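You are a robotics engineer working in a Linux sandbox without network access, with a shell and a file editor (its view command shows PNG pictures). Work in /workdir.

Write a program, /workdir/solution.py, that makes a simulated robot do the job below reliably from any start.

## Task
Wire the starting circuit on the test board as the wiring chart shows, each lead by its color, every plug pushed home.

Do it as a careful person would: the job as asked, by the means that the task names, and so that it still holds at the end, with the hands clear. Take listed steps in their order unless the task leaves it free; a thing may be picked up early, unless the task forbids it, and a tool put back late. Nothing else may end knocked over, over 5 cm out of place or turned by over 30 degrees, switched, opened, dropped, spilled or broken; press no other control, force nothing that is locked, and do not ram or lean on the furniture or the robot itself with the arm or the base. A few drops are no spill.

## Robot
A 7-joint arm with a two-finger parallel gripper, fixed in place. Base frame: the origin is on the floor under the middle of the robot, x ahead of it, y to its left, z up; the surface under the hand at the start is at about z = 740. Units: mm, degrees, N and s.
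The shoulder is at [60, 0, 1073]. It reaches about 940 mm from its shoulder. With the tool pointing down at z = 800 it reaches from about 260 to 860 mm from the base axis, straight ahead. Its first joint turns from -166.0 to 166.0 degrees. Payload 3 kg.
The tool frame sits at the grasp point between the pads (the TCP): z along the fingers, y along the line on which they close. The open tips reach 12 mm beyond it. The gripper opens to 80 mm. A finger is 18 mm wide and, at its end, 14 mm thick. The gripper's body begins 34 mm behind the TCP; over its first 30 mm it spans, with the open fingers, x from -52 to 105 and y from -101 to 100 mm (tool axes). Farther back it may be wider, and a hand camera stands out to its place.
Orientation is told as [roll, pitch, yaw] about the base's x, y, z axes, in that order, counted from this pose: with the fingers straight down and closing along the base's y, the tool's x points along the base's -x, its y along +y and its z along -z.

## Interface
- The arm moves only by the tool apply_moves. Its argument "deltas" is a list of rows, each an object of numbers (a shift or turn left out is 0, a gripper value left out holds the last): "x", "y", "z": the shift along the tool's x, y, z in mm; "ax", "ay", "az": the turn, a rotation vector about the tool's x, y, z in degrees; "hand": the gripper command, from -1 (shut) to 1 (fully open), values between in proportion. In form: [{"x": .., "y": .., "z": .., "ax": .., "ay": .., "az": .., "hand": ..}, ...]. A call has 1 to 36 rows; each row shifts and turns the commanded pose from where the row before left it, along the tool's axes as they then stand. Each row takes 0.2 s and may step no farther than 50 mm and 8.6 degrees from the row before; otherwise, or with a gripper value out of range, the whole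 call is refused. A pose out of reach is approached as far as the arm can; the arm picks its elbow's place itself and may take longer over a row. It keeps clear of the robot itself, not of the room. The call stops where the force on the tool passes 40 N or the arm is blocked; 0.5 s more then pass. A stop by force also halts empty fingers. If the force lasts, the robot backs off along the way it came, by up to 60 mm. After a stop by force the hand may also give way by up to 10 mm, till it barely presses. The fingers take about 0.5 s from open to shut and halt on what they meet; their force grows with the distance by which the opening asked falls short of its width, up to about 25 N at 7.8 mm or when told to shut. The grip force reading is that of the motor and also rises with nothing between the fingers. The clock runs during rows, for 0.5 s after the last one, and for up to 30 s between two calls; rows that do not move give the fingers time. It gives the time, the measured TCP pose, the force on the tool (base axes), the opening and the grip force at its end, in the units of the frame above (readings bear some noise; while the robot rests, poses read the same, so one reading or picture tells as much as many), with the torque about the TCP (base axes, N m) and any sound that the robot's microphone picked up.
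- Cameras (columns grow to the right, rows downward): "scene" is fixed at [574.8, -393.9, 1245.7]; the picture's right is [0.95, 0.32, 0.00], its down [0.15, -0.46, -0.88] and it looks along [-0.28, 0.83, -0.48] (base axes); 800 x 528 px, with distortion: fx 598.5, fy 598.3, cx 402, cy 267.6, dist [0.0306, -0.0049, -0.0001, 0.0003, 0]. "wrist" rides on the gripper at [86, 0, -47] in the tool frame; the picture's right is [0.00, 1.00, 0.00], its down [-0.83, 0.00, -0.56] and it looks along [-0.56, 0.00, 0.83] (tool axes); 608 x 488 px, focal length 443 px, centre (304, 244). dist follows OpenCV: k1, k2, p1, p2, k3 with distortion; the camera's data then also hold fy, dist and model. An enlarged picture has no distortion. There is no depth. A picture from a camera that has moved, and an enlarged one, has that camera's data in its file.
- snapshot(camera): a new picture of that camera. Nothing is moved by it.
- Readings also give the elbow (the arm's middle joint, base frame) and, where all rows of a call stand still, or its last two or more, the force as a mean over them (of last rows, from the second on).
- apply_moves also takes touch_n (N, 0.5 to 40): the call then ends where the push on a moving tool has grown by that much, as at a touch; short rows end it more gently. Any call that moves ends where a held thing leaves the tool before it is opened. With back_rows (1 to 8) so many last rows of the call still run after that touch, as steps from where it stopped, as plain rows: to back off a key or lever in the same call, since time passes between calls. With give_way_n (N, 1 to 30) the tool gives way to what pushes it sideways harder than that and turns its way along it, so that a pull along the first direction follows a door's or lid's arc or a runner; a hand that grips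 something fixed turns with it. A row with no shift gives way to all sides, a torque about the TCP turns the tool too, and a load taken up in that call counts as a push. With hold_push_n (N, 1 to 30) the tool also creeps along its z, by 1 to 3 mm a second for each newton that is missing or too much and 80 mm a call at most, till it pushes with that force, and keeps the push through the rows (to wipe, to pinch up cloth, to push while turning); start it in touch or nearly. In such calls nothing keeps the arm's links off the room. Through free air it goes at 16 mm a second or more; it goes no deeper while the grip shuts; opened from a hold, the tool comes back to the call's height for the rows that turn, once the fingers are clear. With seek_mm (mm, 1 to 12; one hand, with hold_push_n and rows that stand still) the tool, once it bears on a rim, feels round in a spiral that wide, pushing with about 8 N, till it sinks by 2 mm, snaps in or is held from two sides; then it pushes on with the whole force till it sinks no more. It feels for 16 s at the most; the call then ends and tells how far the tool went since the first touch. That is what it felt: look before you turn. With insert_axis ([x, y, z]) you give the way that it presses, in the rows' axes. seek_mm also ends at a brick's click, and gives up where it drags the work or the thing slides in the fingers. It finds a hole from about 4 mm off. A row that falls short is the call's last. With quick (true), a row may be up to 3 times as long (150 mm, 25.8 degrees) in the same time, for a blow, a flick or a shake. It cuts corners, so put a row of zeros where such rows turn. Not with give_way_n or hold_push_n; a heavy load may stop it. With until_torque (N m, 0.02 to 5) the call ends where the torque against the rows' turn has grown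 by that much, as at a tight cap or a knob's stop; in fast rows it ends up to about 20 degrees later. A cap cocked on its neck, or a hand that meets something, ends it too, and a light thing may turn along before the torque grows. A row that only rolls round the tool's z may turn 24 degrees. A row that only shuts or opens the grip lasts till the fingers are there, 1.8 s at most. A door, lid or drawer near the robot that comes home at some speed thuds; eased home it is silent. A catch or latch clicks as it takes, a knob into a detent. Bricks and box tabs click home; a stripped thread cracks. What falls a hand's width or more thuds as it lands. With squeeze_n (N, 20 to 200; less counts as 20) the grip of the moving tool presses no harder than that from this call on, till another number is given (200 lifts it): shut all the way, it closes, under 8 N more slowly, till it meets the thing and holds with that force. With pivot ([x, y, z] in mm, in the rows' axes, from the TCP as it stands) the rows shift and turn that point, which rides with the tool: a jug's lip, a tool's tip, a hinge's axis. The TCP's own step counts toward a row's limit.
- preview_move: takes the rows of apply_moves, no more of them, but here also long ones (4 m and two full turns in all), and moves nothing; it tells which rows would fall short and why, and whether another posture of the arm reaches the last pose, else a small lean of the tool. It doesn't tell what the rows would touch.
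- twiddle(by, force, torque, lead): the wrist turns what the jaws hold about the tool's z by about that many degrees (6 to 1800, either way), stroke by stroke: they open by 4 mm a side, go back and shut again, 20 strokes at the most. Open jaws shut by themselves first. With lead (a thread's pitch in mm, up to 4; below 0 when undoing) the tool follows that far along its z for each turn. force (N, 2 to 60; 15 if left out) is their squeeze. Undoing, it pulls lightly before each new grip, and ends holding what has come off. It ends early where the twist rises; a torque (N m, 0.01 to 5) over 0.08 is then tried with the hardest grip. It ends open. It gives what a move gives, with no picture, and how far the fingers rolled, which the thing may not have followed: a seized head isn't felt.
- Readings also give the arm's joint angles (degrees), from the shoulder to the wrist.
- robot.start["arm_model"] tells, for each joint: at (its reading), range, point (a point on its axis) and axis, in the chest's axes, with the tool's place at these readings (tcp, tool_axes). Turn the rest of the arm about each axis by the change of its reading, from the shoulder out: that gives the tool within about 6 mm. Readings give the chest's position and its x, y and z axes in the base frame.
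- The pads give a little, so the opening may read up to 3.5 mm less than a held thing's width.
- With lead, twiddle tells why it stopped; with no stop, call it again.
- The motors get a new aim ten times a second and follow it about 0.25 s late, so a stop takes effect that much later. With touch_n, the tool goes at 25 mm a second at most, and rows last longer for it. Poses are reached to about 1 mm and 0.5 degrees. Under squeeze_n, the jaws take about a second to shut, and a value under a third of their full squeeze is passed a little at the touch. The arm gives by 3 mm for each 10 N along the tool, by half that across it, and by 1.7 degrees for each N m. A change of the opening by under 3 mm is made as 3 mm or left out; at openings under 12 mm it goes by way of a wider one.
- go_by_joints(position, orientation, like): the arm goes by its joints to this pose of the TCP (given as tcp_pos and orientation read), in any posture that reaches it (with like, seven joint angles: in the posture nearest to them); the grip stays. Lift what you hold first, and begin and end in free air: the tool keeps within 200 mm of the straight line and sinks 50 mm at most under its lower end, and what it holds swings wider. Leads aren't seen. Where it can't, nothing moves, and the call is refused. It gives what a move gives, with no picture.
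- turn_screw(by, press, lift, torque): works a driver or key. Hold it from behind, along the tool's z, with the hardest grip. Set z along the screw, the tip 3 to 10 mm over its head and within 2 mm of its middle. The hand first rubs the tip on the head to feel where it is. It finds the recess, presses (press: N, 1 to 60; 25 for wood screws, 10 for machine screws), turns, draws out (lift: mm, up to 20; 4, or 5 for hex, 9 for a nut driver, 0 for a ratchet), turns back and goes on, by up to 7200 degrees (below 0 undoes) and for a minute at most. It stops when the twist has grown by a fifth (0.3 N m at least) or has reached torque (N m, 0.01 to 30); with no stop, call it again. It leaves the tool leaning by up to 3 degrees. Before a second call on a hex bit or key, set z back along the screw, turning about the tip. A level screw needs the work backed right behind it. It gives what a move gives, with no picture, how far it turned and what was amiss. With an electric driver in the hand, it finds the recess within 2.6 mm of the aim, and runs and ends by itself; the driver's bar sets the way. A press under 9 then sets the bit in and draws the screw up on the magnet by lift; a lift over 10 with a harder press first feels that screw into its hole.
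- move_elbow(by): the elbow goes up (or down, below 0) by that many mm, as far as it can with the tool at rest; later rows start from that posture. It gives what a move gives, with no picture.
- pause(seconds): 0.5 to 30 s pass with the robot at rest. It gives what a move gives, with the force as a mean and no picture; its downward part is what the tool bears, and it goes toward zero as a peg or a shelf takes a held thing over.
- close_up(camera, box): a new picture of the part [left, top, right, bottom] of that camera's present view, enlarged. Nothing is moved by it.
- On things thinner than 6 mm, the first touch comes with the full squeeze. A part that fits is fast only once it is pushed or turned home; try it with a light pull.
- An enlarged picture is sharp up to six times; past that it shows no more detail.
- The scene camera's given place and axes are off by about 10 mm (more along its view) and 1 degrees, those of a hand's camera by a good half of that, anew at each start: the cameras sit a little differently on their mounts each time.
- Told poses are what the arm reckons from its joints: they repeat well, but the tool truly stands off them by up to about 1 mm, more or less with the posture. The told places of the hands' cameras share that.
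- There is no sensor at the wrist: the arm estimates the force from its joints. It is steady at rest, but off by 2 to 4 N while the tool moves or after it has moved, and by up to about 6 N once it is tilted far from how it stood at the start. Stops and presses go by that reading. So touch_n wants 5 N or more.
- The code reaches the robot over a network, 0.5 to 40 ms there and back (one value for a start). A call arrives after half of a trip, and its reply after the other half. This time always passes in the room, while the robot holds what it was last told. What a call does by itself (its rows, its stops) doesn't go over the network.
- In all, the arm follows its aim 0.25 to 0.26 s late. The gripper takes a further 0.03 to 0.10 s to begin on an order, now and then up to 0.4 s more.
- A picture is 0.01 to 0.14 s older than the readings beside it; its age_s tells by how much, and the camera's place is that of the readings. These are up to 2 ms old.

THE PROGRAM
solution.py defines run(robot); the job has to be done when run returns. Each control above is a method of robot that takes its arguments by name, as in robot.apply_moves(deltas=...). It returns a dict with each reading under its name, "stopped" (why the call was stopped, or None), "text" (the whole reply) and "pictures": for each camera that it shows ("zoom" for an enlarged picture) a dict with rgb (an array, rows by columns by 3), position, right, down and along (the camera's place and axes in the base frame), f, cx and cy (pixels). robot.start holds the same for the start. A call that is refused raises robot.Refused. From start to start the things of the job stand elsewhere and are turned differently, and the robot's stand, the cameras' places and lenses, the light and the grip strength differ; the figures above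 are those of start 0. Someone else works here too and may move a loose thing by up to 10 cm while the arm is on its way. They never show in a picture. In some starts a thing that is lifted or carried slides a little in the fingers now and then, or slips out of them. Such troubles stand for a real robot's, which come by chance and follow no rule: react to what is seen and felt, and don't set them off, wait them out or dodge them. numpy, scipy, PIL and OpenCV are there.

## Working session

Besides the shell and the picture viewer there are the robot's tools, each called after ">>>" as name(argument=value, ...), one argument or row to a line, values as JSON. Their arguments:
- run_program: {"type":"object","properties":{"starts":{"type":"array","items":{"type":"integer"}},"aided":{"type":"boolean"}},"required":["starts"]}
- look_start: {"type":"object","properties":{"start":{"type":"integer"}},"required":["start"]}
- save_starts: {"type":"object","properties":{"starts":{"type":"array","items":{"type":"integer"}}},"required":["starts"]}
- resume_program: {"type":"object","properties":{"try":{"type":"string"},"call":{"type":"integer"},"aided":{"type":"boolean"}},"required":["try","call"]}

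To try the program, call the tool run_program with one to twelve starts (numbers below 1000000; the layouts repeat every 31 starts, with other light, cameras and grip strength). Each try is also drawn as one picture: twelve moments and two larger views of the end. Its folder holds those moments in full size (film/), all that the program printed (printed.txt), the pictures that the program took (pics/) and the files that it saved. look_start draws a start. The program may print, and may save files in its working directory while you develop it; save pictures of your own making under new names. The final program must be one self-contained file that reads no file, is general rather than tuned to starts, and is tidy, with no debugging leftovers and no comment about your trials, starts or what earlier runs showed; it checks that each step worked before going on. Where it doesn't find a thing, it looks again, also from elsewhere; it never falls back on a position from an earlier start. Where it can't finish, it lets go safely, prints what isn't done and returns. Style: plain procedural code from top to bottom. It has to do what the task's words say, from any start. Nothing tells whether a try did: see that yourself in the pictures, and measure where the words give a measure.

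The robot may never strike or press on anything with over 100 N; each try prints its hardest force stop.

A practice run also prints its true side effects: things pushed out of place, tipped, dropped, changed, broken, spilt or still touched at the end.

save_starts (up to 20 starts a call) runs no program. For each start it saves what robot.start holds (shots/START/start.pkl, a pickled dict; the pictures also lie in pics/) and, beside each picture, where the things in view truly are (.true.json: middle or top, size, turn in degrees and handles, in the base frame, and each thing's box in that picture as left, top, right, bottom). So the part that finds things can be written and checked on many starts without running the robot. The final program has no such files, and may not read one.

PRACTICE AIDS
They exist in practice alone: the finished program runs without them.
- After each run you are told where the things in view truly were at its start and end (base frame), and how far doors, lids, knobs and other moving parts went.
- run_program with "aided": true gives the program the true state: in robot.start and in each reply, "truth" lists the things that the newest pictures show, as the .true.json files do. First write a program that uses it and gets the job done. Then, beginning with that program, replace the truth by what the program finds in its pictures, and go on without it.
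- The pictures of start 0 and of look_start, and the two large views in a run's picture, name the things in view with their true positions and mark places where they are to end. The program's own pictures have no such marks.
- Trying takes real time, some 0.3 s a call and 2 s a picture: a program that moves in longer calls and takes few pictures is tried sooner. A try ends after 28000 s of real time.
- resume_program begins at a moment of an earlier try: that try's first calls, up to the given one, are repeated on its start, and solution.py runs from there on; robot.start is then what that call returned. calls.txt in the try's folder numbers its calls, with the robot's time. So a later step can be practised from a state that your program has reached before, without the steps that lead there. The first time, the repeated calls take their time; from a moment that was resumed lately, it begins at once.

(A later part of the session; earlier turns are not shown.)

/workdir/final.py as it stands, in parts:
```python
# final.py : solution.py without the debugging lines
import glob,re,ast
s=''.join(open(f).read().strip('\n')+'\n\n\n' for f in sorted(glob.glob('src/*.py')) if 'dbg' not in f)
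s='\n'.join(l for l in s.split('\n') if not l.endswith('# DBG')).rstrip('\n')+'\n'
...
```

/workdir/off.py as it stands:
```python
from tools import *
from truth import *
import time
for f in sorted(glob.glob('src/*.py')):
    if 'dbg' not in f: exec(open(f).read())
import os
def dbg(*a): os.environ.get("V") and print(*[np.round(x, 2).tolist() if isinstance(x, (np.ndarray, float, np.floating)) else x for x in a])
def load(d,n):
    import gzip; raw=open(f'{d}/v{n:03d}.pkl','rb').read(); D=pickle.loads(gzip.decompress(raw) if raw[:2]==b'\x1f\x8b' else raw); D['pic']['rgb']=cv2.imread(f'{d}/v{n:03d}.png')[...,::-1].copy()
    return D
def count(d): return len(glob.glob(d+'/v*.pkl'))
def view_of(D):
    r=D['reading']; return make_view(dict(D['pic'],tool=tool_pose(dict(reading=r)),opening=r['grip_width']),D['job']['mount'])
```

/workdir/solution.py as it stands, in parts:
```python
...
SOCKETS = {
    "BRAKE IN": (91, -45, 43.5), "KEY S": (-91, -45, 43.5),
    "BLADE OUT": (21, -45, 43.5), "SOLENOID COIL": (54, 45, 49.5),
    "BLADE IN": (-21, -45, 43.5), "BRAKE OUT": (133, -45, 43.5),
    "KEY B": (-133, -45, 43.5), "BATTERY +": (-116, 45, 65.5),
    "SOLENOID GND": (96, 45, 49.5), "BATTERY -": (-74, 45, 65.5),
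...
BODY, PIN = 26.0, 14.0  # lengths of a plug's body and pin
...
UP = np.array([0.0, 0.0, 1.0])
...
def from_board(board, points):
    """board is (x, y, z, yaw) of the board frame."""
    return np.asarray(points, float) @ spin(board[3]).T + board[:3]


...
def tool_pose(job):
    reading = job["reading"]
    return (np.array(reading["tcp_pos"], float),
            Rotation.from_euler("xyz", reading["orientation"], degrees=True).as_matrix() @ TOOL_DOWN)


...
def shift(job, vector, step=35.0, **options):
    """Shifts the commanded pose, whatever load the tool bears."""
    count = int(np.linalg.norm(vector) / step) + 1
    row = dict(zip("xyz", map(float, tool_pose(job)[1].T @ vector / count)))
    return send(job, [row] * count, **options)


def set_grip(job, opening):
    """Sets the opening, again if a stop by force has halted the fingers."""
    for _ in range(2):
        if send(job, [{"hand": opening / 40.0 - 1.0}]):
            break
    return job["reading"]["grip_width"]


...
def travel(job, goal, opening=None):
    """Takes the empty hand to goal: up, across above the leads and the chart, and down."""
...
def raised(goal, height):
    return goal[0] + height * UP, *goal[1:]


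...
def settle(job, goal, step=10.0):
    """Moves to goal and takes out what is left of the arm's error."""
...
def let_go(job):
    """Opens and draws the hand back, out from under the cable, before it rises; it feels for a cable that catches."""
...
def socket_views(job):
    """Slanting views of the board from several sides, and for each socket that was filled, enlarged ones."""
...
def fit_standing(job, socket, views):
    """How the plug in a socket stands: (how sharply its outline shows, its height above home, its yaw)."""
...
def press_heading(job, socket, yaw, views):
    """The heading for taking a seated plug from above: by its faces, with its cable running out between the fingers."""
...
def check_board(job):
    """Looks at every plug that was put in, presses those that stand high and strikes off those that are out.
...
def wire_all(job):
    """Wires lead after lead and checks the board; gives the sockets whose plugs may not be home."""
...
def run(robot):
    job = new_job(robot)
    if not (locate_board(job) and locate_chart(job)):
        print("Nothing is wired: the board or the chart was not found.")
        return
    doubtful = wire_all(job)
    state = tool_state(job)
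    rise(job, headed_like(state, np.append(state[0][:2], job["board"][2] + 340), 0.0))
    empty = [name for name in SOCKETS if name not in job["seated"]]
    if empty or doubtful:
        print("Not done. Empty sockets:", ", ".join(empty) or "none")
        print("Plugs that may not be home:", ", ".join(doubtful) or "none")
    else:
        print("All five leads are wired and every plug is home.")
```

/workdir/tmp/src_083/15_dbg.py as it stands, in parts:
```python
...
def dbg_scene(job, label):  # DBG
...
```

```bash
cd /workdir && cat > mklift.py <<'E'
# practice build: pulls some plugs part way out before the last check
import glob
s=''.join(open(f).read() for f in sorted(glob.glob('src/*.py')))
s=s.replace('''    doubtful = wire_all(job)
''','''    doubtful = wire_all(job)
    dbg("BEFORE", doubtful, len(job["seated"]))
    rng = np.random.default_rng(int(abs(job["board"][0] * 1000)))
    wholes, views = socket_views(job)
    for name in rng.permutation(list(job["seated"]))[:5]:
        name = str(name); lift = rng.uniform(3.5, 12)
        heading = press_heading(job, name, fit_standing(job, name, views[name])[2], wholes)
        grip = (from_board(job["board"], SOCKETS[name]) + (BODY - 1) * UP, heading, 0.0)
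        if travel(job, raised(grip, 120), opening=22) and settle(job, grip, 8.0):
            set_grip(job, 0); shift(job, lift * UP, step=1.0)
            dbg("LIFTED", name, tool_pose(job)[0][2] - grip[0][2])
        let_go(job)
    dbg_scene(job, "lifted")
    doubtful = check_board(job)
    if len(job["seated"]) < 10: doubtful = wire_all(job)
''')
open('solution.py','w').write(s)
E
python mklift.py
```

```text
(no output)
```

>>> run_program(
  starts=[131,124,125,130,147,149],
)

```text
start 131: the program ran to its end; ended at 2732 s after 1974 calls; force stops 4, the hardest at 55 N; side effects: none; picture: runs/085_start131/film.png
truly, at the start (base frame, mm): red jumper lead middle [396.0, 105.0, 743.0]; red bullet plug middle [279.0, 155.0, 746.0], turned -103.0 degrees; red bullet plug middle [269.0, 112.0, 746.0], turned -103.0 degrees; white jumper lead middle [551.0, -440.0, 743.0]; white bullet plug middle [425.0, -437.0, 746.0], turned -82.0 degrees; white bullet plug middle [430.0, -480.0, 746.0], turned -78.0 degrees; yellow jumper lead middle [551.0, 87.0, 743.0]; yellow bullet plug middle [440.0, 147.0, 746.0], turned -113.0 degrees; yellow bullet plug middle [423.0, 106.0, 746.0], turned -113.0 degrees; green jumper lead middle [463.0, 298.0, 743.0]; green bullet plug middle [341.0, 334.0, 746.0], turned -96.0 degrees; green bullet plug middle [336.0, 291.0, 746.0], turned -96.0 degrees; black jumper lead middle [585.0, -374.0, 743.0]; black bullet plug middle [457.0, -346.0, 746.0], turned -96.0 degrees; black bullet plug middle [464.0, -378.0, 746.0], turned -101.0 degrees; wiring chart middle [723.0, -77.0, 873.0], turned -100.0 degrees
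truly, at the end (base frame, mm): red jumper lead middle [429.0, -60.0, 831.0]; red bullet plug middle [506.0, 6.0, 813.0], turned -95.0 degrees; red bullet plug middle [416.0, 23.0, 791.0], turned 145.0 degrees; white jumper lead middle [448.0, -101.0, 806.0]; white bullet plug middle [416.0, -201.0, 791.0], turned -68.0 degrees; white bullet plug middle [416.0, -19.0, 791.0], turned -47.0 degrees; yellow jumper lead middle [433.0, -213.0, 826.0]; yellow bullet plug middle [416.0, -243.0, 791.0], turned -141.0 degrees; yellow bullet plug middle [416.0, -89.0, 791.0], turned 57.0 degrees; green jumper lead middle [399.0, -185.0, 769.0]; green bullet plug middle [496.0, -118.0, 760.0], turned 85.0 degrees; green bullet plug middle [377.0, -82.0, 760.0], turned 78.0 degrees; black jumper lead middle [490.0, -107.0, 809.0]; black bullet plug middle [506.0, -36.0, 813.0], turned -74.0 degrees; black bullet plug middle [506.0, -206.0, 797.0], turned -88.0 degrees; wiring chart middle [723.0, -77.0, 873.0], turned -100.0 degrees
Not done. Empty sockets: BLADE OUT, SOLENOID COIL
Plugs that may not be home: none

start 124: the program ran to its end; ended at 1588 s after 1233 calls; force stops 0; side effects: none; picture: runs/085_start124/film.png
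truly, at the start (base frame, mm): red jumper lead middle [216.0, 677.0, 743.0]; red bullet plug middle [90.0, 661.0, 746.0], turned -73.0 degrees; red bullet plug middle [103.0, 619.0, 746.0], turned -73.0 degrees; white jumper lead middle [599.0, 184.0, 743.0]; white bullet plug middle [499.0, 105.0, 746.0], turned -42.0 degrees; white bullet plug middle [532.0, 76.0, 746.0], turned -42.0 degrees; yellow jumper lead middle [178.0, 534.0, 743.0]; yellow bullet plug middle [61.0, 489.0, 746.0], turned -63.0 degrees; yellow bullet plug middle [81.0, 450.0, 746.0], turned -63.0 degrees; green jumper lead middle [90.0, 575.0, 743.0]; green bullet plug middle [-38.0, 577.0, 746.0], turned -81.0 degrees; green bullet plug middle [-31.0, 534.0, 746.0], turned -81.0 degrees; black jumper lead middle [534.0, 309.0, 743.0]; black bullet plug middle [447.0, 214.0, 746.0], turned -28.0 degrees; black bullet plug middle [486.0, 193.0, 746.0], turned -28.0 degrees; wiring chart middle [547.0, 558.0, 873.0], turned -43.0 degrees
truly, at the end (base frame, mm): red jumper lead middle [250.0, 400.0, 835.0]; red bullet plug middle [283.0, 503.0, 813.0], turned -69.0 degrees; red bullet plug middle [207.0, 452.0, 791.0], turned 157.0 degrees; white jumper lead middle [263.0, 326.0, 805.0]; white bullet plug middle [366.0, 293.0, 791.0], turned -19.0 degrees; white bullet plug middle [237.0, 422.0, 791.0], turned -180.0 degrees; yellow jumper lead middle [343.0, 300.0, 815.0]; yellow bullet plug middle [395.0, 264.0, 791.0], turned -15.0 degrees; yellow bullet plug middle [286.0, 373.0, 791.0], turned -49.0 degrees; green jumper lead middle [348.0, 297.0, 807.0]; green bullet plug middle [403.0, 383.0, 797.0], turned 17.0 degrees; green bullet plug middle [316.0, 343.0, 791.0], turned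 150.0 degrees; black jumper lead middle [337.0, 398.0, 827.0]; black bullet plug middle [313.0, 474.0, 812.0], turned -68.0 degrees; black bullet plug middle [433.0, 354.0, 797.0], turned 110.0 degrees; wiring chart middle [547.0, 558.0, 873.0], turned -43.0 degrees
All five leads are wired and every plug is home.

start 125: the program ran to its end; ended at 1642 s after 1238 calls; force stops 0; side effects: none; picture: runs/085_start125/film.png
truly, at the start (base frame, mm): red jumper lead middle [425.0, -129.0, 743.0]; red bullet plug middle [351.0, -25.0, 746.0], turned -135.0 degrees; red bullet plug middle [320.0, -56.0, 746.0], turned -135.0 degrees; white jumper lead middle [159.0, -682.0, 743.0]; white bullet plug middle [110.0, -564.0, 746.0], turned -147.0 degrees; white bullet plug middle [73.0, -588.0, 746.0], turned -147.0 degrees; yellow jumper lead middle [389.0, -221.0, 787.0]; yellow bullet plug middle [332.0, -123.0, 746.0], turned -139.0 degrees; yellow bullet plug middle [299.0, -152.0, 746.0], turned -139.0 degrees; green jumper lead middle [789.0, -41.0, 743.0]; green bullet plug middle [667.0, -4.0, 746.0], turned -97.0 degrees; green bullet plug middle [662.0, -48.0, 746.0], turned -97.0 degrees; black jumper lead middle [82.0, -471.0, 743.0]; black bullet plug middle [68.0, -344.0, 746.0], turned -164.0 degrees; black bullet plug middle [26.0, -357.0, 746.0], turned -164.0 degrees
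truly, at the end (base frame, mm): red jumper lead middle [329.0, -280.0, 844.0]; red bullet plug middle [433.0, -283.0, 813.0], turned -139.0 degrees; red bullet plug middle [381.0, -207.0, 791.0], turned 79.0 degrees; white jumper lead middle [310.0, -325.0, 809.0]; white bullet plug middle [351.0, -237.0, 791.0], turned -110.0 degrees; white bullet plug middle [223.0, -366.0, 791.0], turned 164.0 degrees; yellow jumper lead middle [206.0, -274.0, 830.0]; yellow bullet plug middle [302.0, -286.0, 791.0], turned -139.0 degrees; yellow bullet plug middle [193.0, -395.0, 791.0], turned 155.0 degrees; green jumper lead middle [243.0, -325.0, 798.0]; green bullet plug middle [272.0, -316.0, 791.0], turned -127.0 degrees; green bullet plug middle [312.0, -403.0, 797.0], turned -132.0 degrees; black jumper lead middle [288.0, -331.0, 829.0]; black bullet plug middle [403.0, -312.0, 813.0], turned -28.0 degrees; black bullet plug middle [283.0, -433.0, 797.0], turned 61.0 degrees; wiring chart middle [516.0, -563.0, 873.0], turned -151.0 degrees
All five leads are wired and every plug is home.

start 130: the program ran to its end; ended at 3118 s after 2266 calls; force stops 0; side effects: none; picture: runs/085_start130/film.png
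truly, at the start (base frame, mm): red jumper lead middle [462.0, 319.0, 749.0]; red bullet plug middle [363.0, 390.0, 746.0], turned -118.0 degrees; red bullet plug middle [342.0, 351.0, 746.0], turned -118.0 degrees; white jumper lead middle [472.0, -397.0, 743.0]; white bullet plug middle [371.0, -319.0, 746.0], turned -117.0 degrees; white bullet plug middle [351.0, -358.0, 746.0], turned -117.0 degrees; yellow jumper lead middle [537.0, 317.0, 743.0]; yellow bullet plug middle [409.0, 313.0, 746.0], turned -78.0 degrees; yellow bullet plug middle [418.0, 270.0, 746.0], turned -78.0 degrees; green jumper lead middle [549.0, 414.0, 743.0]; green bullet plug middle [422.0, 404.0, 746.0], turned -76.0 degrees; green bullet plug middle [432.0, 361.0, 746.0], turned -76.0 degrees; black jumper lead middle [403.0, -170.0, 743.0]; black bullet plug middle [303.0, -88.0, 746.0], turned -111.0 degrees; black bullet plug middle [287.0, -129.0, 746.0], turned -111.0 degrees; wiring chart middle [730.0, 68.0, 873.0], turned -92.0 degrees
truly, at the end (base frame, mm): red jumper lead middle [398.0, 185.0, 803.0]; red bullet plug middle [506.0, 156.0, 813.0], turned -114.0 degrees; red bullet plug middle [416.0, 173.0, 791.0], turned 113.0 degrees; white jumper lead middle [373.0, 61.0, 793.0]; white bullet plug middle [416.0, 131.0, 791.0], turned 65.0 degrees; white bullet plug middle [416.0, -51.0, 791.0], turned -124.0 degrees; yellow jumper lead middle [434.0, 36.0, 806.0]; yellow bullet plug middle [416.0, 61.0, 791.0], turned 0.0 degrees; yellow bullet plug middle [416.0, -93.0, 791.0], turned 135.0 degrees; green jumper lead middle [434.0, -25.0, 823.0]; green bullet plug middle [506.0, -14.0, 797.0], turned -135.0 degrees; green bullet plug middle [416.0, 19.0, 791.0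], turned 97.0 degrees; black jumper lead middle [475.0, 17.0, 812.0]; black bullet plug middle [506.0, 114.0, 814.0], turned -61.0 degrees; black bullet plug middle [506.0, -56.0, 797.0], turned -43.0 degrees; wiring chart middle [730.0, 68.0, 873.0], turned -92.0 degrees
All five leads are wired and every plug is home.

start 147: the program ran to its end; ended at 3356 s after 2353 calls; force stops 4, the hardest at 50 N; side effects: none; picture: runs/085_start147/film.png
truly, at the start (base frame, mm): red jumper lead middle [251.0, 503.0, 743.0]; red bullet plug middle [142.0, 466.0, 746.0], turned -81.0 degrees; red bullet plug middle [149.0, 423.0, 746.0], turned -81.0 degrees; white jumper lead middle [818.0, 154.0, 743.0]; white bullet plug middle [728.0, 64.0, 746.0], turned -35.0 degrees; white bullet plug middle [764.0, 39.0, 746.0], turned -35.0 degrees; yellow jumper lead middle [339.0, 518.0, 743.0]; yellow bullet plug middle [245.0, 431.0, 746.0], turned -38.0 degrees; yellow bullet plug middle [280.0, 404.0, 746.0], turned -38.0 degrees; green jumper lead middle [143.0, 606.0, 743.0]; green bullet plug middle [54.0, 514.0, 746.0], turned -34.0 degrees; green bullet plug middle [90.0, 490.0, 746.0], turned -34.0 degrees; black jumper lead middle [597.0, 136.0, 743.0]; black bullet plug middle [471.0, 126.0, 746.0], turned -59.0 degrees; black bullet plug middle [494.0, 88.0, 746.0], turned -59.0 degrees
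truly, at the end (base frame, mm): red jumper lead middle [366.0, 425.0, 813.0]; red bullet plug middle [349.0, 381.0, 791.0], turned -24.0 degrees; red bullet plug middle [424.0, 433.0, 813.0], turned 166.0 degrees; white jumper lead middle [401.0, 264.0, 798.0]; white bullet plug middle [507.0, 223.0, 791.0], turned -18.0 degrees; white bullet plug middle [378.0, 351.0, 791.0], turned -173.0 degrees; yellow jumper lead middle [458.0, 240.0, 811.0]; yellow bullet plug middle [537.0, 193.0, 791.0], turned 67.0 degrees; yellow bullet plug middle [428.0, 302.0, 791.0], turned -49.0 degrees; green jumper lead middle [510.0, 240.0, 837.0]; green bullet plug middle [545.0, 313.0, 797.0], turned -23.0 degrees; green bullet plug middle [458.0, 272.0, 791.0], turned -130.0 degrees; black jumper lead middle [482.0, 348.0, 818.0]; black bullet plug middle [574.0, 283.0, 797.0], turned -26.0 degrees; black bullet plug middle [454.0, 403.0, 813.0], turned -16.0 degrees; wiring chart middle [676.0, 456.0, 873.0], turned -47.0 degrees
All five leads are wired and every plug is home.

start 149: the program ran to its end; ended at 2921 s after 2380 calls; force stops 2, the hardest at 40 N; side effects: none; picture: runs/085_start149/film.png
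truly, at the start (base frame, mm): red jumper lead middle [207.0, 564.0, 743.0]; red bullet plug middle [106.0, 485.0, 746.0], turned -42.0 degrees; red bullet plug middle [139.0, 455.0, 746.0], turned -42.0 degrees; white jumper lead middle [521.0, 98.0, 743.0]; white bullet plug middle [398.0, 56.0, 746.0], turned -49.0 degrees; white bullet plug middle [426.0, 23.0, 746.0], turned -49.0 degrees; yellow jumper lead middle [222.0, 413.0, 743.0]; yellow bullet plug middle [130.0, 335.0, 746.0], turned -53.0 degrees; yellow bullet plug middle [157.0, 300.0, 746.0], turned -53.0 degrees; green jumper lead middle [83.0, 496.0, 743.0]; green bullet plug middle [73.0, 419.0, 746.0], turned -54.0 degrees; green bullet plug middle [99.0, 383.0, 746.0], turned -54.0 degrees; black jumper lead middle [645.0, 216.0, 743.0]; black bullet plug middle [574.0, 153.0, 746.0], turned -26.0 degrees; black bullet plug middle [614.0, 133.0, 746.0], turned -26.0 degrees
truly, at the end (base frame, mm): red jumper lead middle [318.0, 349.0, 814.0]; red bullet plug middle [278.0, 381.0, 791.0], turned -112.0 degrees; red bullet plug middle [353.0, 432.0, 813.0], turned -46.0 degrees; white jumper lead middle [361.0, 259.0, 830.0]; white bullet plug middle [308.0, 351.0, 791.0], turned -160.0 degrees; white bullet plug middle [436.0, 223.0, 791.0], turned -169.0 degrees; yellow jumper lead middle [373.0, 240.0, 790.0]; yellow bullet plug middle [466.0, 193.0, 791.0], turned -40.0 degrees; yellow bullet plug middle [357.0, 302.0, 791.0], turned -140.0 degrees; green jumper lead middle [454.0, 239.0, 803.0]; green bullet plug middle [387.0, 272.0, 791.0], turned 150.0 degrees; green bullet plug middle [474.0, 312.0, 797.0], turned 99.0 degrees; black jumper lead middle [442.0, 326.0, 835.0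]; black bullet plug middle [383.0, 403.0, 813.0], turned -31.0 degrees; black bullet plug middle [503.0, 283.0, 797.0], turned 153.0 degrees; wiring chart middle [664.0, 456.0, 873.0], turned -60.0 degrees
All five leads are wired and every plug is home.
```

```bash
cd /workdir && for s in 124 125 131; do echo "=== $s"; sed -n '/^BEFORE/,$p' runs/085_start$s/log.txt | grep -E "^BEFORE|LIFTED|^check |pressed|rake|stopped|hooked|== wire|stuck|unplug|lifted" | sed -E "s/'([A-Z])[A-Z]+ /'\1/g; s/'//g" | cut -c1-190 | awk '{printf "%s%s", $0, (/^check|== wire|scene/ ? "\n" : "; ")}'; done
```

```text
=== 124
BEFORE [] 10; LIFTED BLADE IN 0.09; LIFTED BATTERY - 12.09; LIFTED BLADE OUT 8.79; LIFTED SOLENOID GND 0.49; LIFTED KEY B 8.39;    scene 16 lifted
check -0.01 {BIN: 0.73 -0.2, KS: 0.79 0.5, BOUT: 0.76 9.1, SCOIL: 0.84 0.0, BOUT: 0.83 -0.1, BIN: 0.84 0.8, KB: 0.81 8.9, B+: 0.86 0.7, SGND: 0.79 -0.0, B-: 0.00 -0.1}
pressed 8.4 11.2; pressed 8.2 11.2; pressed None 0.0; check 0.11 {BIN: 0.74 -0.2, KS: 0.78 0.5, BOUT: 0.76 0.1, SCOIL: 0.82 -0.2, BOUT: 0.83 -0.2, BIN: 0.84 0.8, KB: 0.79 0.1, B+: 0.85 0.3, SGND: 0.80 0.0}
== wire black [B-] [] t 1373.2
unplug SOLENOID GND; == wire black [B-] [0] t 1441.5
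== wire black [B-] [0] t 1472.5
check 0.13 {BIN: 0.74 -0.0, KS: 0.76 0.3, BOUT: 0.82 0.1, SCOIL: 0.84 -0.1, BOUT: 0.84 -0.2, BIN: 0.88 0.7, KB: 0.83 0.2, B+: 0.82 0.1, SGND: 0.81 -0.2, B-: 0.77 0.4}
=== 125
BEFORE [] 10; LIFTED SOLENOID GND 1.63; LIFTED KEY B 0.53; LIFTED SOLENOID COIL 7.93; LIFTED BATTERY + 0.33; LIFTED BLADE IN 2.63;    mv t=1212.4 n=18 [-20.9, -45.2, 237.4] sw -6 tilt 0 F [5.3, 1.1, -5.9] w 23.2 [-36, -23, -15, 157, -8, 46, 5]  stopped in row 16: the force on the tool changed by as much as was asked; th; hooked [-24.46, -125.6, 131.13] 45;    scene 16 hooked
   mv t=1226.0 n=13 [-25.5, -124.5, 198.7] sw -6 tilt 45 F [3.7, 2.6, -6.0] w 23.2 [-31, -2, -18, 143, -2, 84, 0]  stopped in row 8: the force on the tool changed by as much as was asked; th; hooked [26.72, -108.85, 131.13] 45;    scene 17 hooked
   mv t=1237.1 n=13 [23.9, -105.1, 147.4] sw -6 tilt 45 F [9.2, 1.5, -3.6] w 23.0 [-35, 9, -23, 139, 2, 78, -4]  stopped in row 4: the force on the tool changed by as much as was asked; the ; hooked [-16.13, 4.13, 156.13] -48;    scene 18 hooked
hooked [23.79, 1.57, 156.13] -48;    scene 19 hooked
   mv t=1262.0 n=11 [17.2, -0.0, 169.2] sw -6 tilt -44 F [11.2, 8.1, -4.9] w 21.6 [-162, 42, 90, 158, -137, 28, 99]  stopped in row 4: the force on the tool changed by as much as was asked; ; hooked [-56.05, 6.7, 156.13] -48;    scene 20 hooked
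   scene 21 lifted
check 0.54 {KS: 0.72 -0.1, BIN: 0.81 -0.2, SCOIL: 0.81 7.8, BOUT: 0.80 0.2, BOUT: 0.86 -0.5, BIN: 0.80 -0.0, KB: 0.82 0.7, B+: 0.84 0.8, SGND: 0.82 1.3, B-: 0.82 0.5}
pressed 4.0 11.3; pressed 1.7 11.3; check 0.33 {KS: 0.74 -0.0, BIN: 0.81 0.0, SCOIL: 0.82 4.3, BOUT: 0.78 -0.1, BOUT: 0.86 -0.0, BIN: 0.80 0.0, KB: 0.82 0.9, B+: 0.84 1.0, SGND: 0.83 -0.3, B-: 0.81 0.5}
rake -174.88 [[62.0, 36.0, 86.0], [20.0, 32.0, 86.0]]; rake -174.88 [[60.0, 54.0, 86.0], [18.0, 50.0, 86.0]]; pressed 0.0 11.3; pressed 1.1 11.3; check 0.2 {KS: 0.69 0.3, BIN: 0.81 0.4, SCOIL: 0.85 -0.0, BOUT: 0.78 0.4, BOUT: 0.87 -0.1, BIN: 0.81 0.1, KB: 0.81 1.0, B+: 0.83 -0.1, SGND: 0.82 -0.2, B-: 0.81 0.7}
pressed 1.2 11.3; check 0.32 {KS: 0.74 0.1, BIN: 0.83 0.1, SCOIL: 0.87 0.0, BOUT: 0.80 0.1, BOUT: 0.87 -0.1, BIN: 0.87 0.3, KB: 0.82 -0.0, B+: 0.86 -0.1, SGND: 0.83 -0.1, B-: 0.82 0.5}
=== 131
BEFORE [] 10; LIFTED KEY S 7.49; LIFTED SOLENOID COIL 12.59; LIFTED BATTERY - 0.59; LIFTED BLADE OUT 11.29; LIFTED BRAKE OUT 11.79;    scene 16 lifted
check 0.2 {BIN: 0.84 0.6, KS: 0.78 8.1, BOUT: 0.00 -0.9, SCOIL: 0.00 -0.8, BOUT: 0.51 -1.5, BIN: 0.83 -0.0, KB: 0.85 -0.1, B+: 0.89 -0.2, SGND: 0.85 0.1, B-: 0.79 0.2}
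pressed 8.3 11.4; pressed None 0.0; pressed None 1.8; pressed None 0.0; check 0.23 {BIN: 0.85 0.3, KS: 0.81 0.0, BIN: 0.85 -0.1, KB: 0.85 -0.2, B+: 0.88 0.1, SGND: 0.85 -0.0, B-: 0.82 0.3}
== wire green [BOUT, SCOIL] [] t 1456.2
== wire yellow [BOUT] [] t 1520.0
unplug BLADE IN;    mv t=1541.2 n=17 [-4.9, -61.4, 217.4] sw 66 tilt -12 F [5.1, 3.5, -5.1] w 11.1 [-23, -25, 3, 164, 21, 39, -87]  stopped in row 10: the force on the tool passed its limit at 47 N (the read;    mv t=1544.4 n=13 [-16.3, -57.8, 229.0] sw 64 tilt -12 F [5.0, 4.9, -8.4] w 11.1 [-22, -26, 4, 163, 19, 41, -84]  stopped in row 3: the force on the tool passed its limit at 55 N (the read;    mv t=1547.2 n=31 [55.0, -23.6, 170.4] sw 24 tilt 4 F [1.6, 11.4, -3.2] w 11.4 [-39, -5, 16, 151, 0, 37, -26]  stopped in row 9: the force on the tool passed its limit at 50 N (the reading;    mv t=1551.4 n=4 [42.1, -25.7, 203.6] sw 22 tilt 5 F [-0.3, 1.7, 0.0] w 29.4 [-37, -11, 16, 151, 0, 44, -24]  stopped in row 4: the force on the tool passed its limit at 42 N (the readings; == wire yellow [BIN, BOUT] [103] t 1596.5
   mv t=1635.3 n=4 [225.8, -104.7, 20.2] sw -2 tilt 0 F [-1.7, -2.1, 1.4] w 10.8 [-36, 25, -9, 144, 17, 12, -16]  stopped in row 4: the force on the tool changed by as much as was asked; the; check 0.46 {BIN: 0.85 0.3, KS: 0.82 -0.1, KB: 0.84 3.4, B+: 0.00 -1.1, SGND: 0.84 -0.1, B-: 0.81 0.1}
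pressed 3.5 11.4; pressed None 0.0; check 0.28 {BIN: 0.83 0.3, KS: 0.81 0.2, KB: 0.85 -0.2, SGND: 0.84 -0.3, B-: 0.82 0.3}
== wire yellow [BIN, BOUT] [0, 0] t 1774.0
== wire yellow [BIN, BOUT] [0, 0] t 1868.8
== wire yellow [BIN, BOUT] [0, 60] t 1980.4
== wire yellow [BIN, BOUT] [0, 93] t 2028.6
== wire yellow [BIN, BOUT] [0, 57] t 2072.2
== wire yellow [BIN, BOUT] [0, 60] t 2111.8
== wire yellow [BIN, BOUT] [0, 6] t 2166.3
== wire yellow [BIN, BOUT] [0, 0] t 2207.7
== wire yellow [BIN] [0] t 2286.8
== wire red [B+] [0] t 2366.4
== wire red [B+] [253] t 2416.3
unplug KEY B; == wire red [B+] [0] t 2492.3
== wire green [BOUT, SCOIL] [] t 2627.9
== wire green [BOUT, SCOIL] [] t 2689.4
check 0.34 {BIN: 0.83 0.5, KS: 0.78 0.2, SGND: 0.83 -0.2, B-: 0.81 0.4, BOUT: 0.87 0.5, BIN: 0.88 0.3, KB: 0.83 -0.3, B+: 0.84 -0.1}
```

```bash
cd /workdir && for s in 130 147 149; do echo "=== $s"; sed -n '/^BEFORE/,$p' runs/085_start$s/log.txt | grep -E "^BEFORE|LIFTED|^check |pressed|rake|limit at|== wire|stuck|unplug" | sed -E "s/'([A-Z])[A-Z]+ /'\1/g; s/'//g; s/^rake.*/rake/; s/^ +mv t=([0-9]+).*limit at ([0-9]+).*/STOP \2@\1/; s/: 0\.[789][0-9] -?0\.[0-9]//g" | cut -c1-190 | awk '{printf "%s%s", $0, (/^check/ ? "\n" : "; ")}'; done
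```

```text
=== 130
BEFORE [] 10; LIFTED SOLENOID COIL 11.2; LIFTED KEY B 2.7; LIFTED KEY S 11.6; LIFTED SOLENOID GND 2.9; LIFTED BRAKE IN 11.5; check -0.2 {BIN: 0.00 -0.3, KS: 0.00 -0.5, SCOIL: 0.00 -0.8, BOUT, BOUT: 0.00 -0.3, BIN, KB: 0.76 1.4, B+, SGND: 0.77 3.9, B-}
pressed None 0.0; pressed None 0.0; pressed None 0.0; pressed None 0.0; pressed 2.0 11.5; pressed 3.9 11.5; check -0.2 {BOUT, BIN, KB, B+, SGND, B-}
== wire white [BIN, KS] [16, 20] t 1463.8; == wire white [BIN, KS] [0, 0] t 1508.1; == wire white [KS] [0] t 1580.4; == wire white [KS] [0] t 1605.4; == wire green [SCOIL] [] t 1727.2; unplug BLADE OUT; == wire green [BOUT, SCOIL] [] t 1800.5; == wire yellow [BOUT] [59] t 1810.3; unplug BLADE IN; == wire yellow [BIN] [0] t 1886.5; == wire yellow [BIN] [0] t 1912.7; == wire green [BOUT, SCOIL] [118] t 2040.9; == wire green [BOUT, SCOIL] [119] t 2102.4; == wire green [BOUT, SCOIL] [109] t 2163.9; == wire green [BOUT, SCOIL] [159] t 2222.0; == wire green [BOUT, SCOIL] [0, 0] t 2275.4; == wire green [BOUT] [0] t 2359.1; == wire green [BOUT] [0] t 2392.1; == wire green [BOUT] [0] t 2481.4; == wire green [BOUT] [0] t 2515.6; == wire green [BOUT] [0] t 2604.5; == wire green [BOUT] [0] t 2691.6; unplug SOLENOID COIL; == wire green [BOUT] [0] t 2761.2; == wire green [BOUT] [0] t 2791.4; check -0.2 {KB, B+, SGND, B-, BIN: 0.69 0.4, KS, BOUT, BIN, SCOIL, BOUT: 0.80 2.4}
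pressed 2.8 11.5; check -0.03 {KB, B+, SGND, B-, BIN, KS, BOUT, BIN, SCOIL, BOUT: 0.81 1.3}
rake; rake; pressed 0.0 11.5; check -0.09 {KB, B+, SGND, B-, BIN, KS, BOUT, BIN, SCOIL, BOUT}
=== 147
BEFORE [] 10; LIFTED BLADE OUT 10.77; LIFTED BATTERY - 12.17; LIFTED KEY B 8.97; LIFTED BRAKE IN 2.17; LIFTED SOLENOID GND 0.57; check 0.6 {BIN: 0.76 1.6, KS: 0.69 0.1, BOUT: 0.00 -1.3, SCOIL, BOUT, BIN, KB: 0.41 -1.1, B+, SGND, B-: 0.00 -0.3}
pressed 2.0 11.5; pressed None 0.0; pressed None 0.0; pressed None 0.0; check 0.6 {BIN, KS, SCOIL, BOUT, BIN, B+, SGND}
== wire green [BOUT] [] t 1634.5; unplug SOLENOID COIL; STOP 42@1647; == wire green [BOUT] [] t 1720.1; unplug SOLENOID COIL; STOP 50@1733; == wire green [BOUT] [] t 1801.0; unplug SOLENOID COIL; STOP 43@1813; == wire green [BOUT] [] t 1881.1; unplug SOLENOID COIL; STOP 50@1894; == wire green [BOUT] [] t 1962.6; unplug SOLENOID COIL; == wire green [SCOIL] [] t 2118.2; unplug BLADE OUT; == wire green [BOUT, SCOIL] [0, 0] t 2225.5; == wire green [BOUT] [0] t 2307.8; == wire green [BOUT] [0] t 2340.4; == wire green [BOUT] [0] t 2430.3; == wire green [BOUT] [0] t 2463.5; unplug SOLENOID COIL; == wire green [BOUT] [0] t 2546.5; == wire red [KB] [] t 2628.8; unplug BATTERY +; == wire red [B+] [0] t 2700.5; == wire red [B+] [0] t 2812.0; == wire black [B-] [] t 2935.1; unplug SOLENOID GND; == wire black [SGND] [0] t 3008.7; == wire black [SGND] [0] t 3052.2; == wire green [BOUT] [0] t 3133.3; check 0.39 {BIN, KS, BOUT, BIN, SCOIL, KB, B+, B-: 0.74 2.1, SGND, BOUT}
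pressed 1.4 11.3; check 0.58 {BIN, KS, BOUT, BIN, SCOIL, KB, B+, B-, SGND, BOUT}
=== 149
BEFORE [] 10; LIFTED BATTERY - 6.27; LIFTED BRAKE IN 10.57; LIFTED SOLENOID GND 1.77; LIFTED BLADE OUT 7.17; LIFTED BATTERY + 8.57; check 0.43 {BIN: 0.00 -1.3, KS, SCOIL, BOUT: 0.84 7.2, BOUT: 0.86 1.1, BIN, KB, B+: 0.85 8.6, SGND: 0.82 1.3, B-: 0.75 6.5}
pressed None 0.0; pressed 2.7 11.3; pressed 2.8 11.3; pressed 4.3 11.3; pressed 1.7 11.3; pressed 2.7 11.3; check 0.29 {KS, SCOIL, BOUT: 0.84 5.2, BOUT: 0.86 3.6, BIN, KB, B+: 0.85 4.4, SGND, B-: 0.77 4.4}
rake; rake; pressed 0.0 11.3; rake; rake; pressed 14.0 11.3; rake; rake; pressed 0.0 11.3; rake; rake; pressed 0.0 11.6; STOP 40@1929; check 0.32 {KS, SCOIL, BOUT, BOUT: 0.87 4.2, BIN, KB, B+, SGND, B-}
rake; rake; pressed 14.0 11.3; check 0.14 {KS, SCOIL, BOUT, BOUT: 0.87 3.8, BIN, KB, B+, SGND, B-}
rake; rake; STOP 40@2154; pressed 0.0 11.3; check 0.12 {KS, SCOIL, BOUT, BOUT: 0.88 1.4, BIN, KB, B+, SGND, B-}
rake; rake; pressed 0.0 11.3; check 0.24 {KS, SCOIL, BOUT, BOUT: 0.88 1.7, BIN, KB, B+, SGND, B-}
rake; rake; pressed 14.0 11.3; check 0.26 {KS, SCOIL, BOUT, BOUT: 0.88 2.0, BIN, KB, B+, SGND, B-}
== wire white [BIN] [] t 2521.1; unplug KEY S; == wire white [KS] [0] t 2598.3; check 0.33 {SCOIL, BOUT, BOUT: 0.86 2.1, BIN, KB, B+, SGND, B-, BIN: 0.81 1.0, KS}
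pressed 0.3 11.3; check 0.38 {SCOIL, BOUT, BOUT: 0.87 2.1, BIN, KB, B+, SGND, B-, BIN: 0.79 2.8, KS}
rake; rake; pressed 0.0 11.3; pressed 3.6 15.9; check 0.16 {SCOIL, BOUT, BOUT, BIN, KB, B+, SGND, B-, BIN, KS}
```

```bash
cd /workdir && for s in 124 125 131 130 147 149; do grep -B1 "^LIFTED" runs/085_start$s/log.txt | grep -v '^--' | paste - - | awk -F'\t' '{p=($1~/pop/)?"pop":"-"; n=split($2,a," "); printf "%s:%s ", a[n], p}'; done; echo; grep -h -B1 "^pressed [0-9]" runs/085_start*/log.txt runs/06[239]_start*/log.txt| grep "^further" | sort -k2 -n | tr '\n' ';'; echo; grep -h "^check" runs/085_start130/log.txt | tail -3
```

```text
0.09:- 12.09:pop 8.79:- 0.49:- 8.39:- 1.63:- 0.53:- 7.93:- 0.33:- 2.63:- 7.49:- 12.59:pop 0.59:- 11.29:pop 11.79:pop 11.2:pop 2.7:- 11.6:pop 2.9:- 11.5:pop 10.77:pop 12.17:pop 8.97:- 2.17:- 0.57:- 6.27:- 10.57:pop 1.77:- 7.17:- 8.57:- 
further 0.0             snap   ;further 0.1         snap   ;further 0.1        snap                                                                                                                                                                                                           pop   ;further 0.2      snap                                ;further 0.3    ;further 0.3         snap   ;further 0.3         snap   ;further 0.3        snap                                                          ;further 0.4        snap                             ;further 0.4      snap                                ;further 0.5                ;further 0.5       snap                               ;further 0.6      snap                            ;further 0.7        snap                                                                  ;further 0.7        snap                                                                                    ;further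 0.7        snap                                                                                                                    ;further 0.9        snap                                       ;further 0.9     snap   ;further 0.9    snap   ;further 1.0        snap                                                                                                                                                  ;further 1.1    ;further 1.1        snap                                                                                                                                                                              ;further 1.2    ;further 1.3    ;further 1.3        snap                              ;further 1.4    ;further 1.4                ;further 1.4      snap                             ;further 1.5                ;further 1.7    ;further 1.7    ;further 1.7             snap  ;further 1.8      snap                                            ;further 1.9             snap   ;further 1.9      snap                                       ;further 2.0    ;further 2.0    ;further 2.1      snap                                                                 ;further 2.2        snap                                                   ;further 2.2     snap                                 ;further 2.7     ;further 2.7     ;further 2.8     ;further 2.8     ;further 3.1     ;further 3.2      snap                                                             ;further 3.5     ;further 3.6     ;further 3.9     ;further 4.0     ;further 4.3     ;further 8.2      ;further 8.3      ;further 8.4      ;
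check -0.2 {'KEY B': '0.76 -0.1', 'BATTERY +': '0.79 -0.3', 'SOLENOID GND': '0.77 0.5', 'BATTERY -': '0.71 0.6', 'BRAKE IN': '0.69 0.4', 'KEY S': '0.75 -0.2', 'BRAKE OUT': '0.79 0.0', 'BLADE IN': '0.83 0.6', 'SOLENOID COIL': '0.81 -0.0', 'BLADE OUT': '0.80 2.4'}
check -0.03 {'KEY B': '0.77 -0.4', 'BATTERY +': '0.80 -0.6', 'SOLENOID GND': '0.80 0.5', 'BATTERY -': '0.73 0.8', 'BRAKE IN': '0.72 0.5', 'KEY S': '0.76 -0.6', 'BRAKE OUT': '0.82 0.2', 'BLADE IN': '0.85 0.7', 'SOLENOID COIL': '0.84 -0.0', 'BLADE OUT': '0.81 1.3'}
check -0.09 {'KEY B': '0.77 0.0', 'BATTERY +': '0.80 -0.4', 'SOLENOID GND': '0.79 0.8', 'BATTERY -': '0.74 0.6', 'BRAKE IN': '0.74 0.7', 'KEY S': '0.76 -0.2', 'BRAKE OUT': '0.80 -0.0', 'BLADE IN': '0.84 0.3', 'SOLENOID COIL': '0.84 -0.0', 'BLADE OUT': '0.85 0.4'}
```

```bash
cd /workdir; python mkres.py runs/069_start146 70 'wholes, views = socket_views(job)
for name in ("KEY B", "BATTERY +"):
    heading = press_heading(job, name, fit_standing(job, name, views[name])[2], wholes)
    grip = (from_board(job["board"], SOCKETS[name]) + (BODY - 1) * UP, heading, 0.0)
    travel(job, raised(grip, 120), opening=22); settle(job, grip, 8.0); set_grip(job, 0); push_further(job)
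    z0 = tool_pose(job)[0][2]; out = []
    for k in range(26):
        shift(job, 0.5 * UP); out.append("%.1f/%.0f%s" % (tool_pose(job)[0][2] - z0, job["reading"]["force"][2], job["reading"].get("heard", "")))
    print(name, "up", " ".join(out)); out = []
    for k in range(46):
        shift(job, -0.4 * UP); out.append("%.1f/%.0f%s" % (tool_pose(job)[0][2] - z0, job["reading"]["force"][2], job["reading"].get("heard", "")))
    print(name, "down", " ".join(out))
    shift(job, 5 * UP, step=2); let_go(job)'
```

```text
(no output)
```

>>> resume_program(
  try="069_start146",
  call=609,
)

```text
start 146: the program ran to its end; ended at 1172 s after 249 calls; force stops 0; side effects: none; picture: runs/086_start146/film.png
truly, at the start (base frame, mm): red jumper lead middle [113.0, 519.0, 743.0]; red bullet plug middle [27.0, 425.0, 746.0], turned -32.0 degrees; red bullet plug middle [64.0, 401.0, 746.0], turned -32.0 degrees; white jumper lead middle [766.0, 116.0, 743.0]; white bullet plug middle [638.0, 112.0, 746.0], turned -78.0 degrees; white bullet plug middle [647.0, 69.0, 746.0], turned -78.0 degrees; yellow jumper lead middle [264.0, 597.0, 743.0]; yellow bullet plug middle [170.0, 511.0, 746.0], turned -38.0 degrees; green jumper lead middle [85.0, 647.0, 743.0]; green bullet plug middle [-8.0, 559.0, 746.0], turned -37.0 degrees; green bullet plug middle [28.0, 533.0, 746.0], turned -37.0 degrees; black jumper lead middle [546.0, 196.0, 743.0]; black bullet plug middle [460.0, 102.0, 746.0], turned -33.0 degrees; black bullet plug middle [497.0, 79.0, 746.0], turned -33.0 degrees; wiring chart middle [628.0, 543.0, 873.0], turned -36.0 degrees
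truly, at the end (base frame, mm): red jumper lead middle [286.0, 367.0, 836.0]; red bullet plug middle [318.0, 468.0, 813.0], turned -55.0 degrees; red bullet plug middle [243.0, 416.0, 790.0], turned 156.0 degrees; white jumper lead middle [392.0, 380.0, 824.0]; white bullet plug middle [272.0, 387.0, 791.0], turned -1.0 degrees; white bullet plug middle [401.0, 258.0, 791.0], turned -23.0 degrees; yellow jumper lead middle [343.0, 260.0, 895.0]; yellow bullet plug middle [322.0, 337.0, 793.0], turned -50.0 degrees; yellow bullet plug middle [431.0, 228.0, 792.0], turned -99.0 degrees; green jumper lead middle [391.0, 272.0, 808.0]; green bullet plug middle [351.0, 308.0, 791.0], turned -35.0 degrees; green bullet plug middle [438.0, 348.0, 797.0], turned 159.0 degrees; black jumper lead middle [367.0, 337.0, 848.0]; black bullet plug middle [348.0, 438.0, 813.0], turned 60.0 degrees; black bullet plug middle [468.0, 318.0, 797.0], turned 124.0 degrees; wiring chart middle [628.0, 543.0, 873.0], turned -36.0 degrees
KEY B up 0.0/-5 0.0/-5 0.0/-6 0.5/-7 1.1/-7 1.7/-7 2.2/-11 2.9/-11 2.9/-11 3.3/-11 4.1/-11 7.3/-3 7.3/-1 7.3/-1 7.3/-1 7.4/-4 7.5/-4 8.6/-4 8.6/-4 8.7/-4 11.4/-0pop 11.4/1 11.5/-0 11.5/-1 12.5/-1 12.4/-1
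KEY B down 12.5/-1 12.5/-1 12.5/-1 11.5/0 11.5/0 11.1/0 11.1/1 11.0/1 10.0/2 9.9/3 9.9/3 9.6/4 9.6/4 9.7/4 7.6/2 7.6/2 7.6/2 6.5/2 6.5/2 6.5/2 6.2/3 6.2/4 6.2/3 5.8/6 5.8/6 5.8/6 5.8/5 5.1/7 5.1/7 5.0/8 5.0/8 4.6/10 4.6/10 4.6/10 4.6/10 1.3/6snap 1.2/6 1.1/5 1.1/6 0.1/7 0.1/7 0.1/9 0.1/8 0.1/12 0.1/12 0.1/11
BATTERY + up 0.0/-5 0.0/-5 0.3/-7 0.4/-7 1.2/-7 1.7/-7 2.3/-10 2.7/-10 3.1/-9 3.6/-9 6.9/-3 6.9/-2 6.9/-2 6.9/-2 7.0/-5 7.0/-5 8.3/-4 8.3/-5 10.9/-1pop 10.9/-1 11.0/-2 11.1/-2 12.3/-2 12.3/-2 13.1/-1 13.1/-1
BATTERY + down 13.1/-1 13.1/-1 13.1/-1 12.0/-2 12.0/-2 11.5/-0 11.5/-0 11.2/0 11.2/0 11.0/1 10.1/2 10.1/2 10.1/2 9.8/3 9.8/3 8.9/5 8.9/5 8.9/5 7.0/1 7.0/2 6.5/3 6.5/3 6.3/4 6.3/4 5.8/6 5.8/6 5.8/7 5.8/7 5.4/9 5.4/9 5.3/10 5.3/10 4.9/11 4.9/11 4.8/12 4.8/12 4.5/13 4.5/13 4.1/14 4.1/14 0.4/8snap 0.3/8 0.1/10 0.1/10 0.1/10 0.1/12
```

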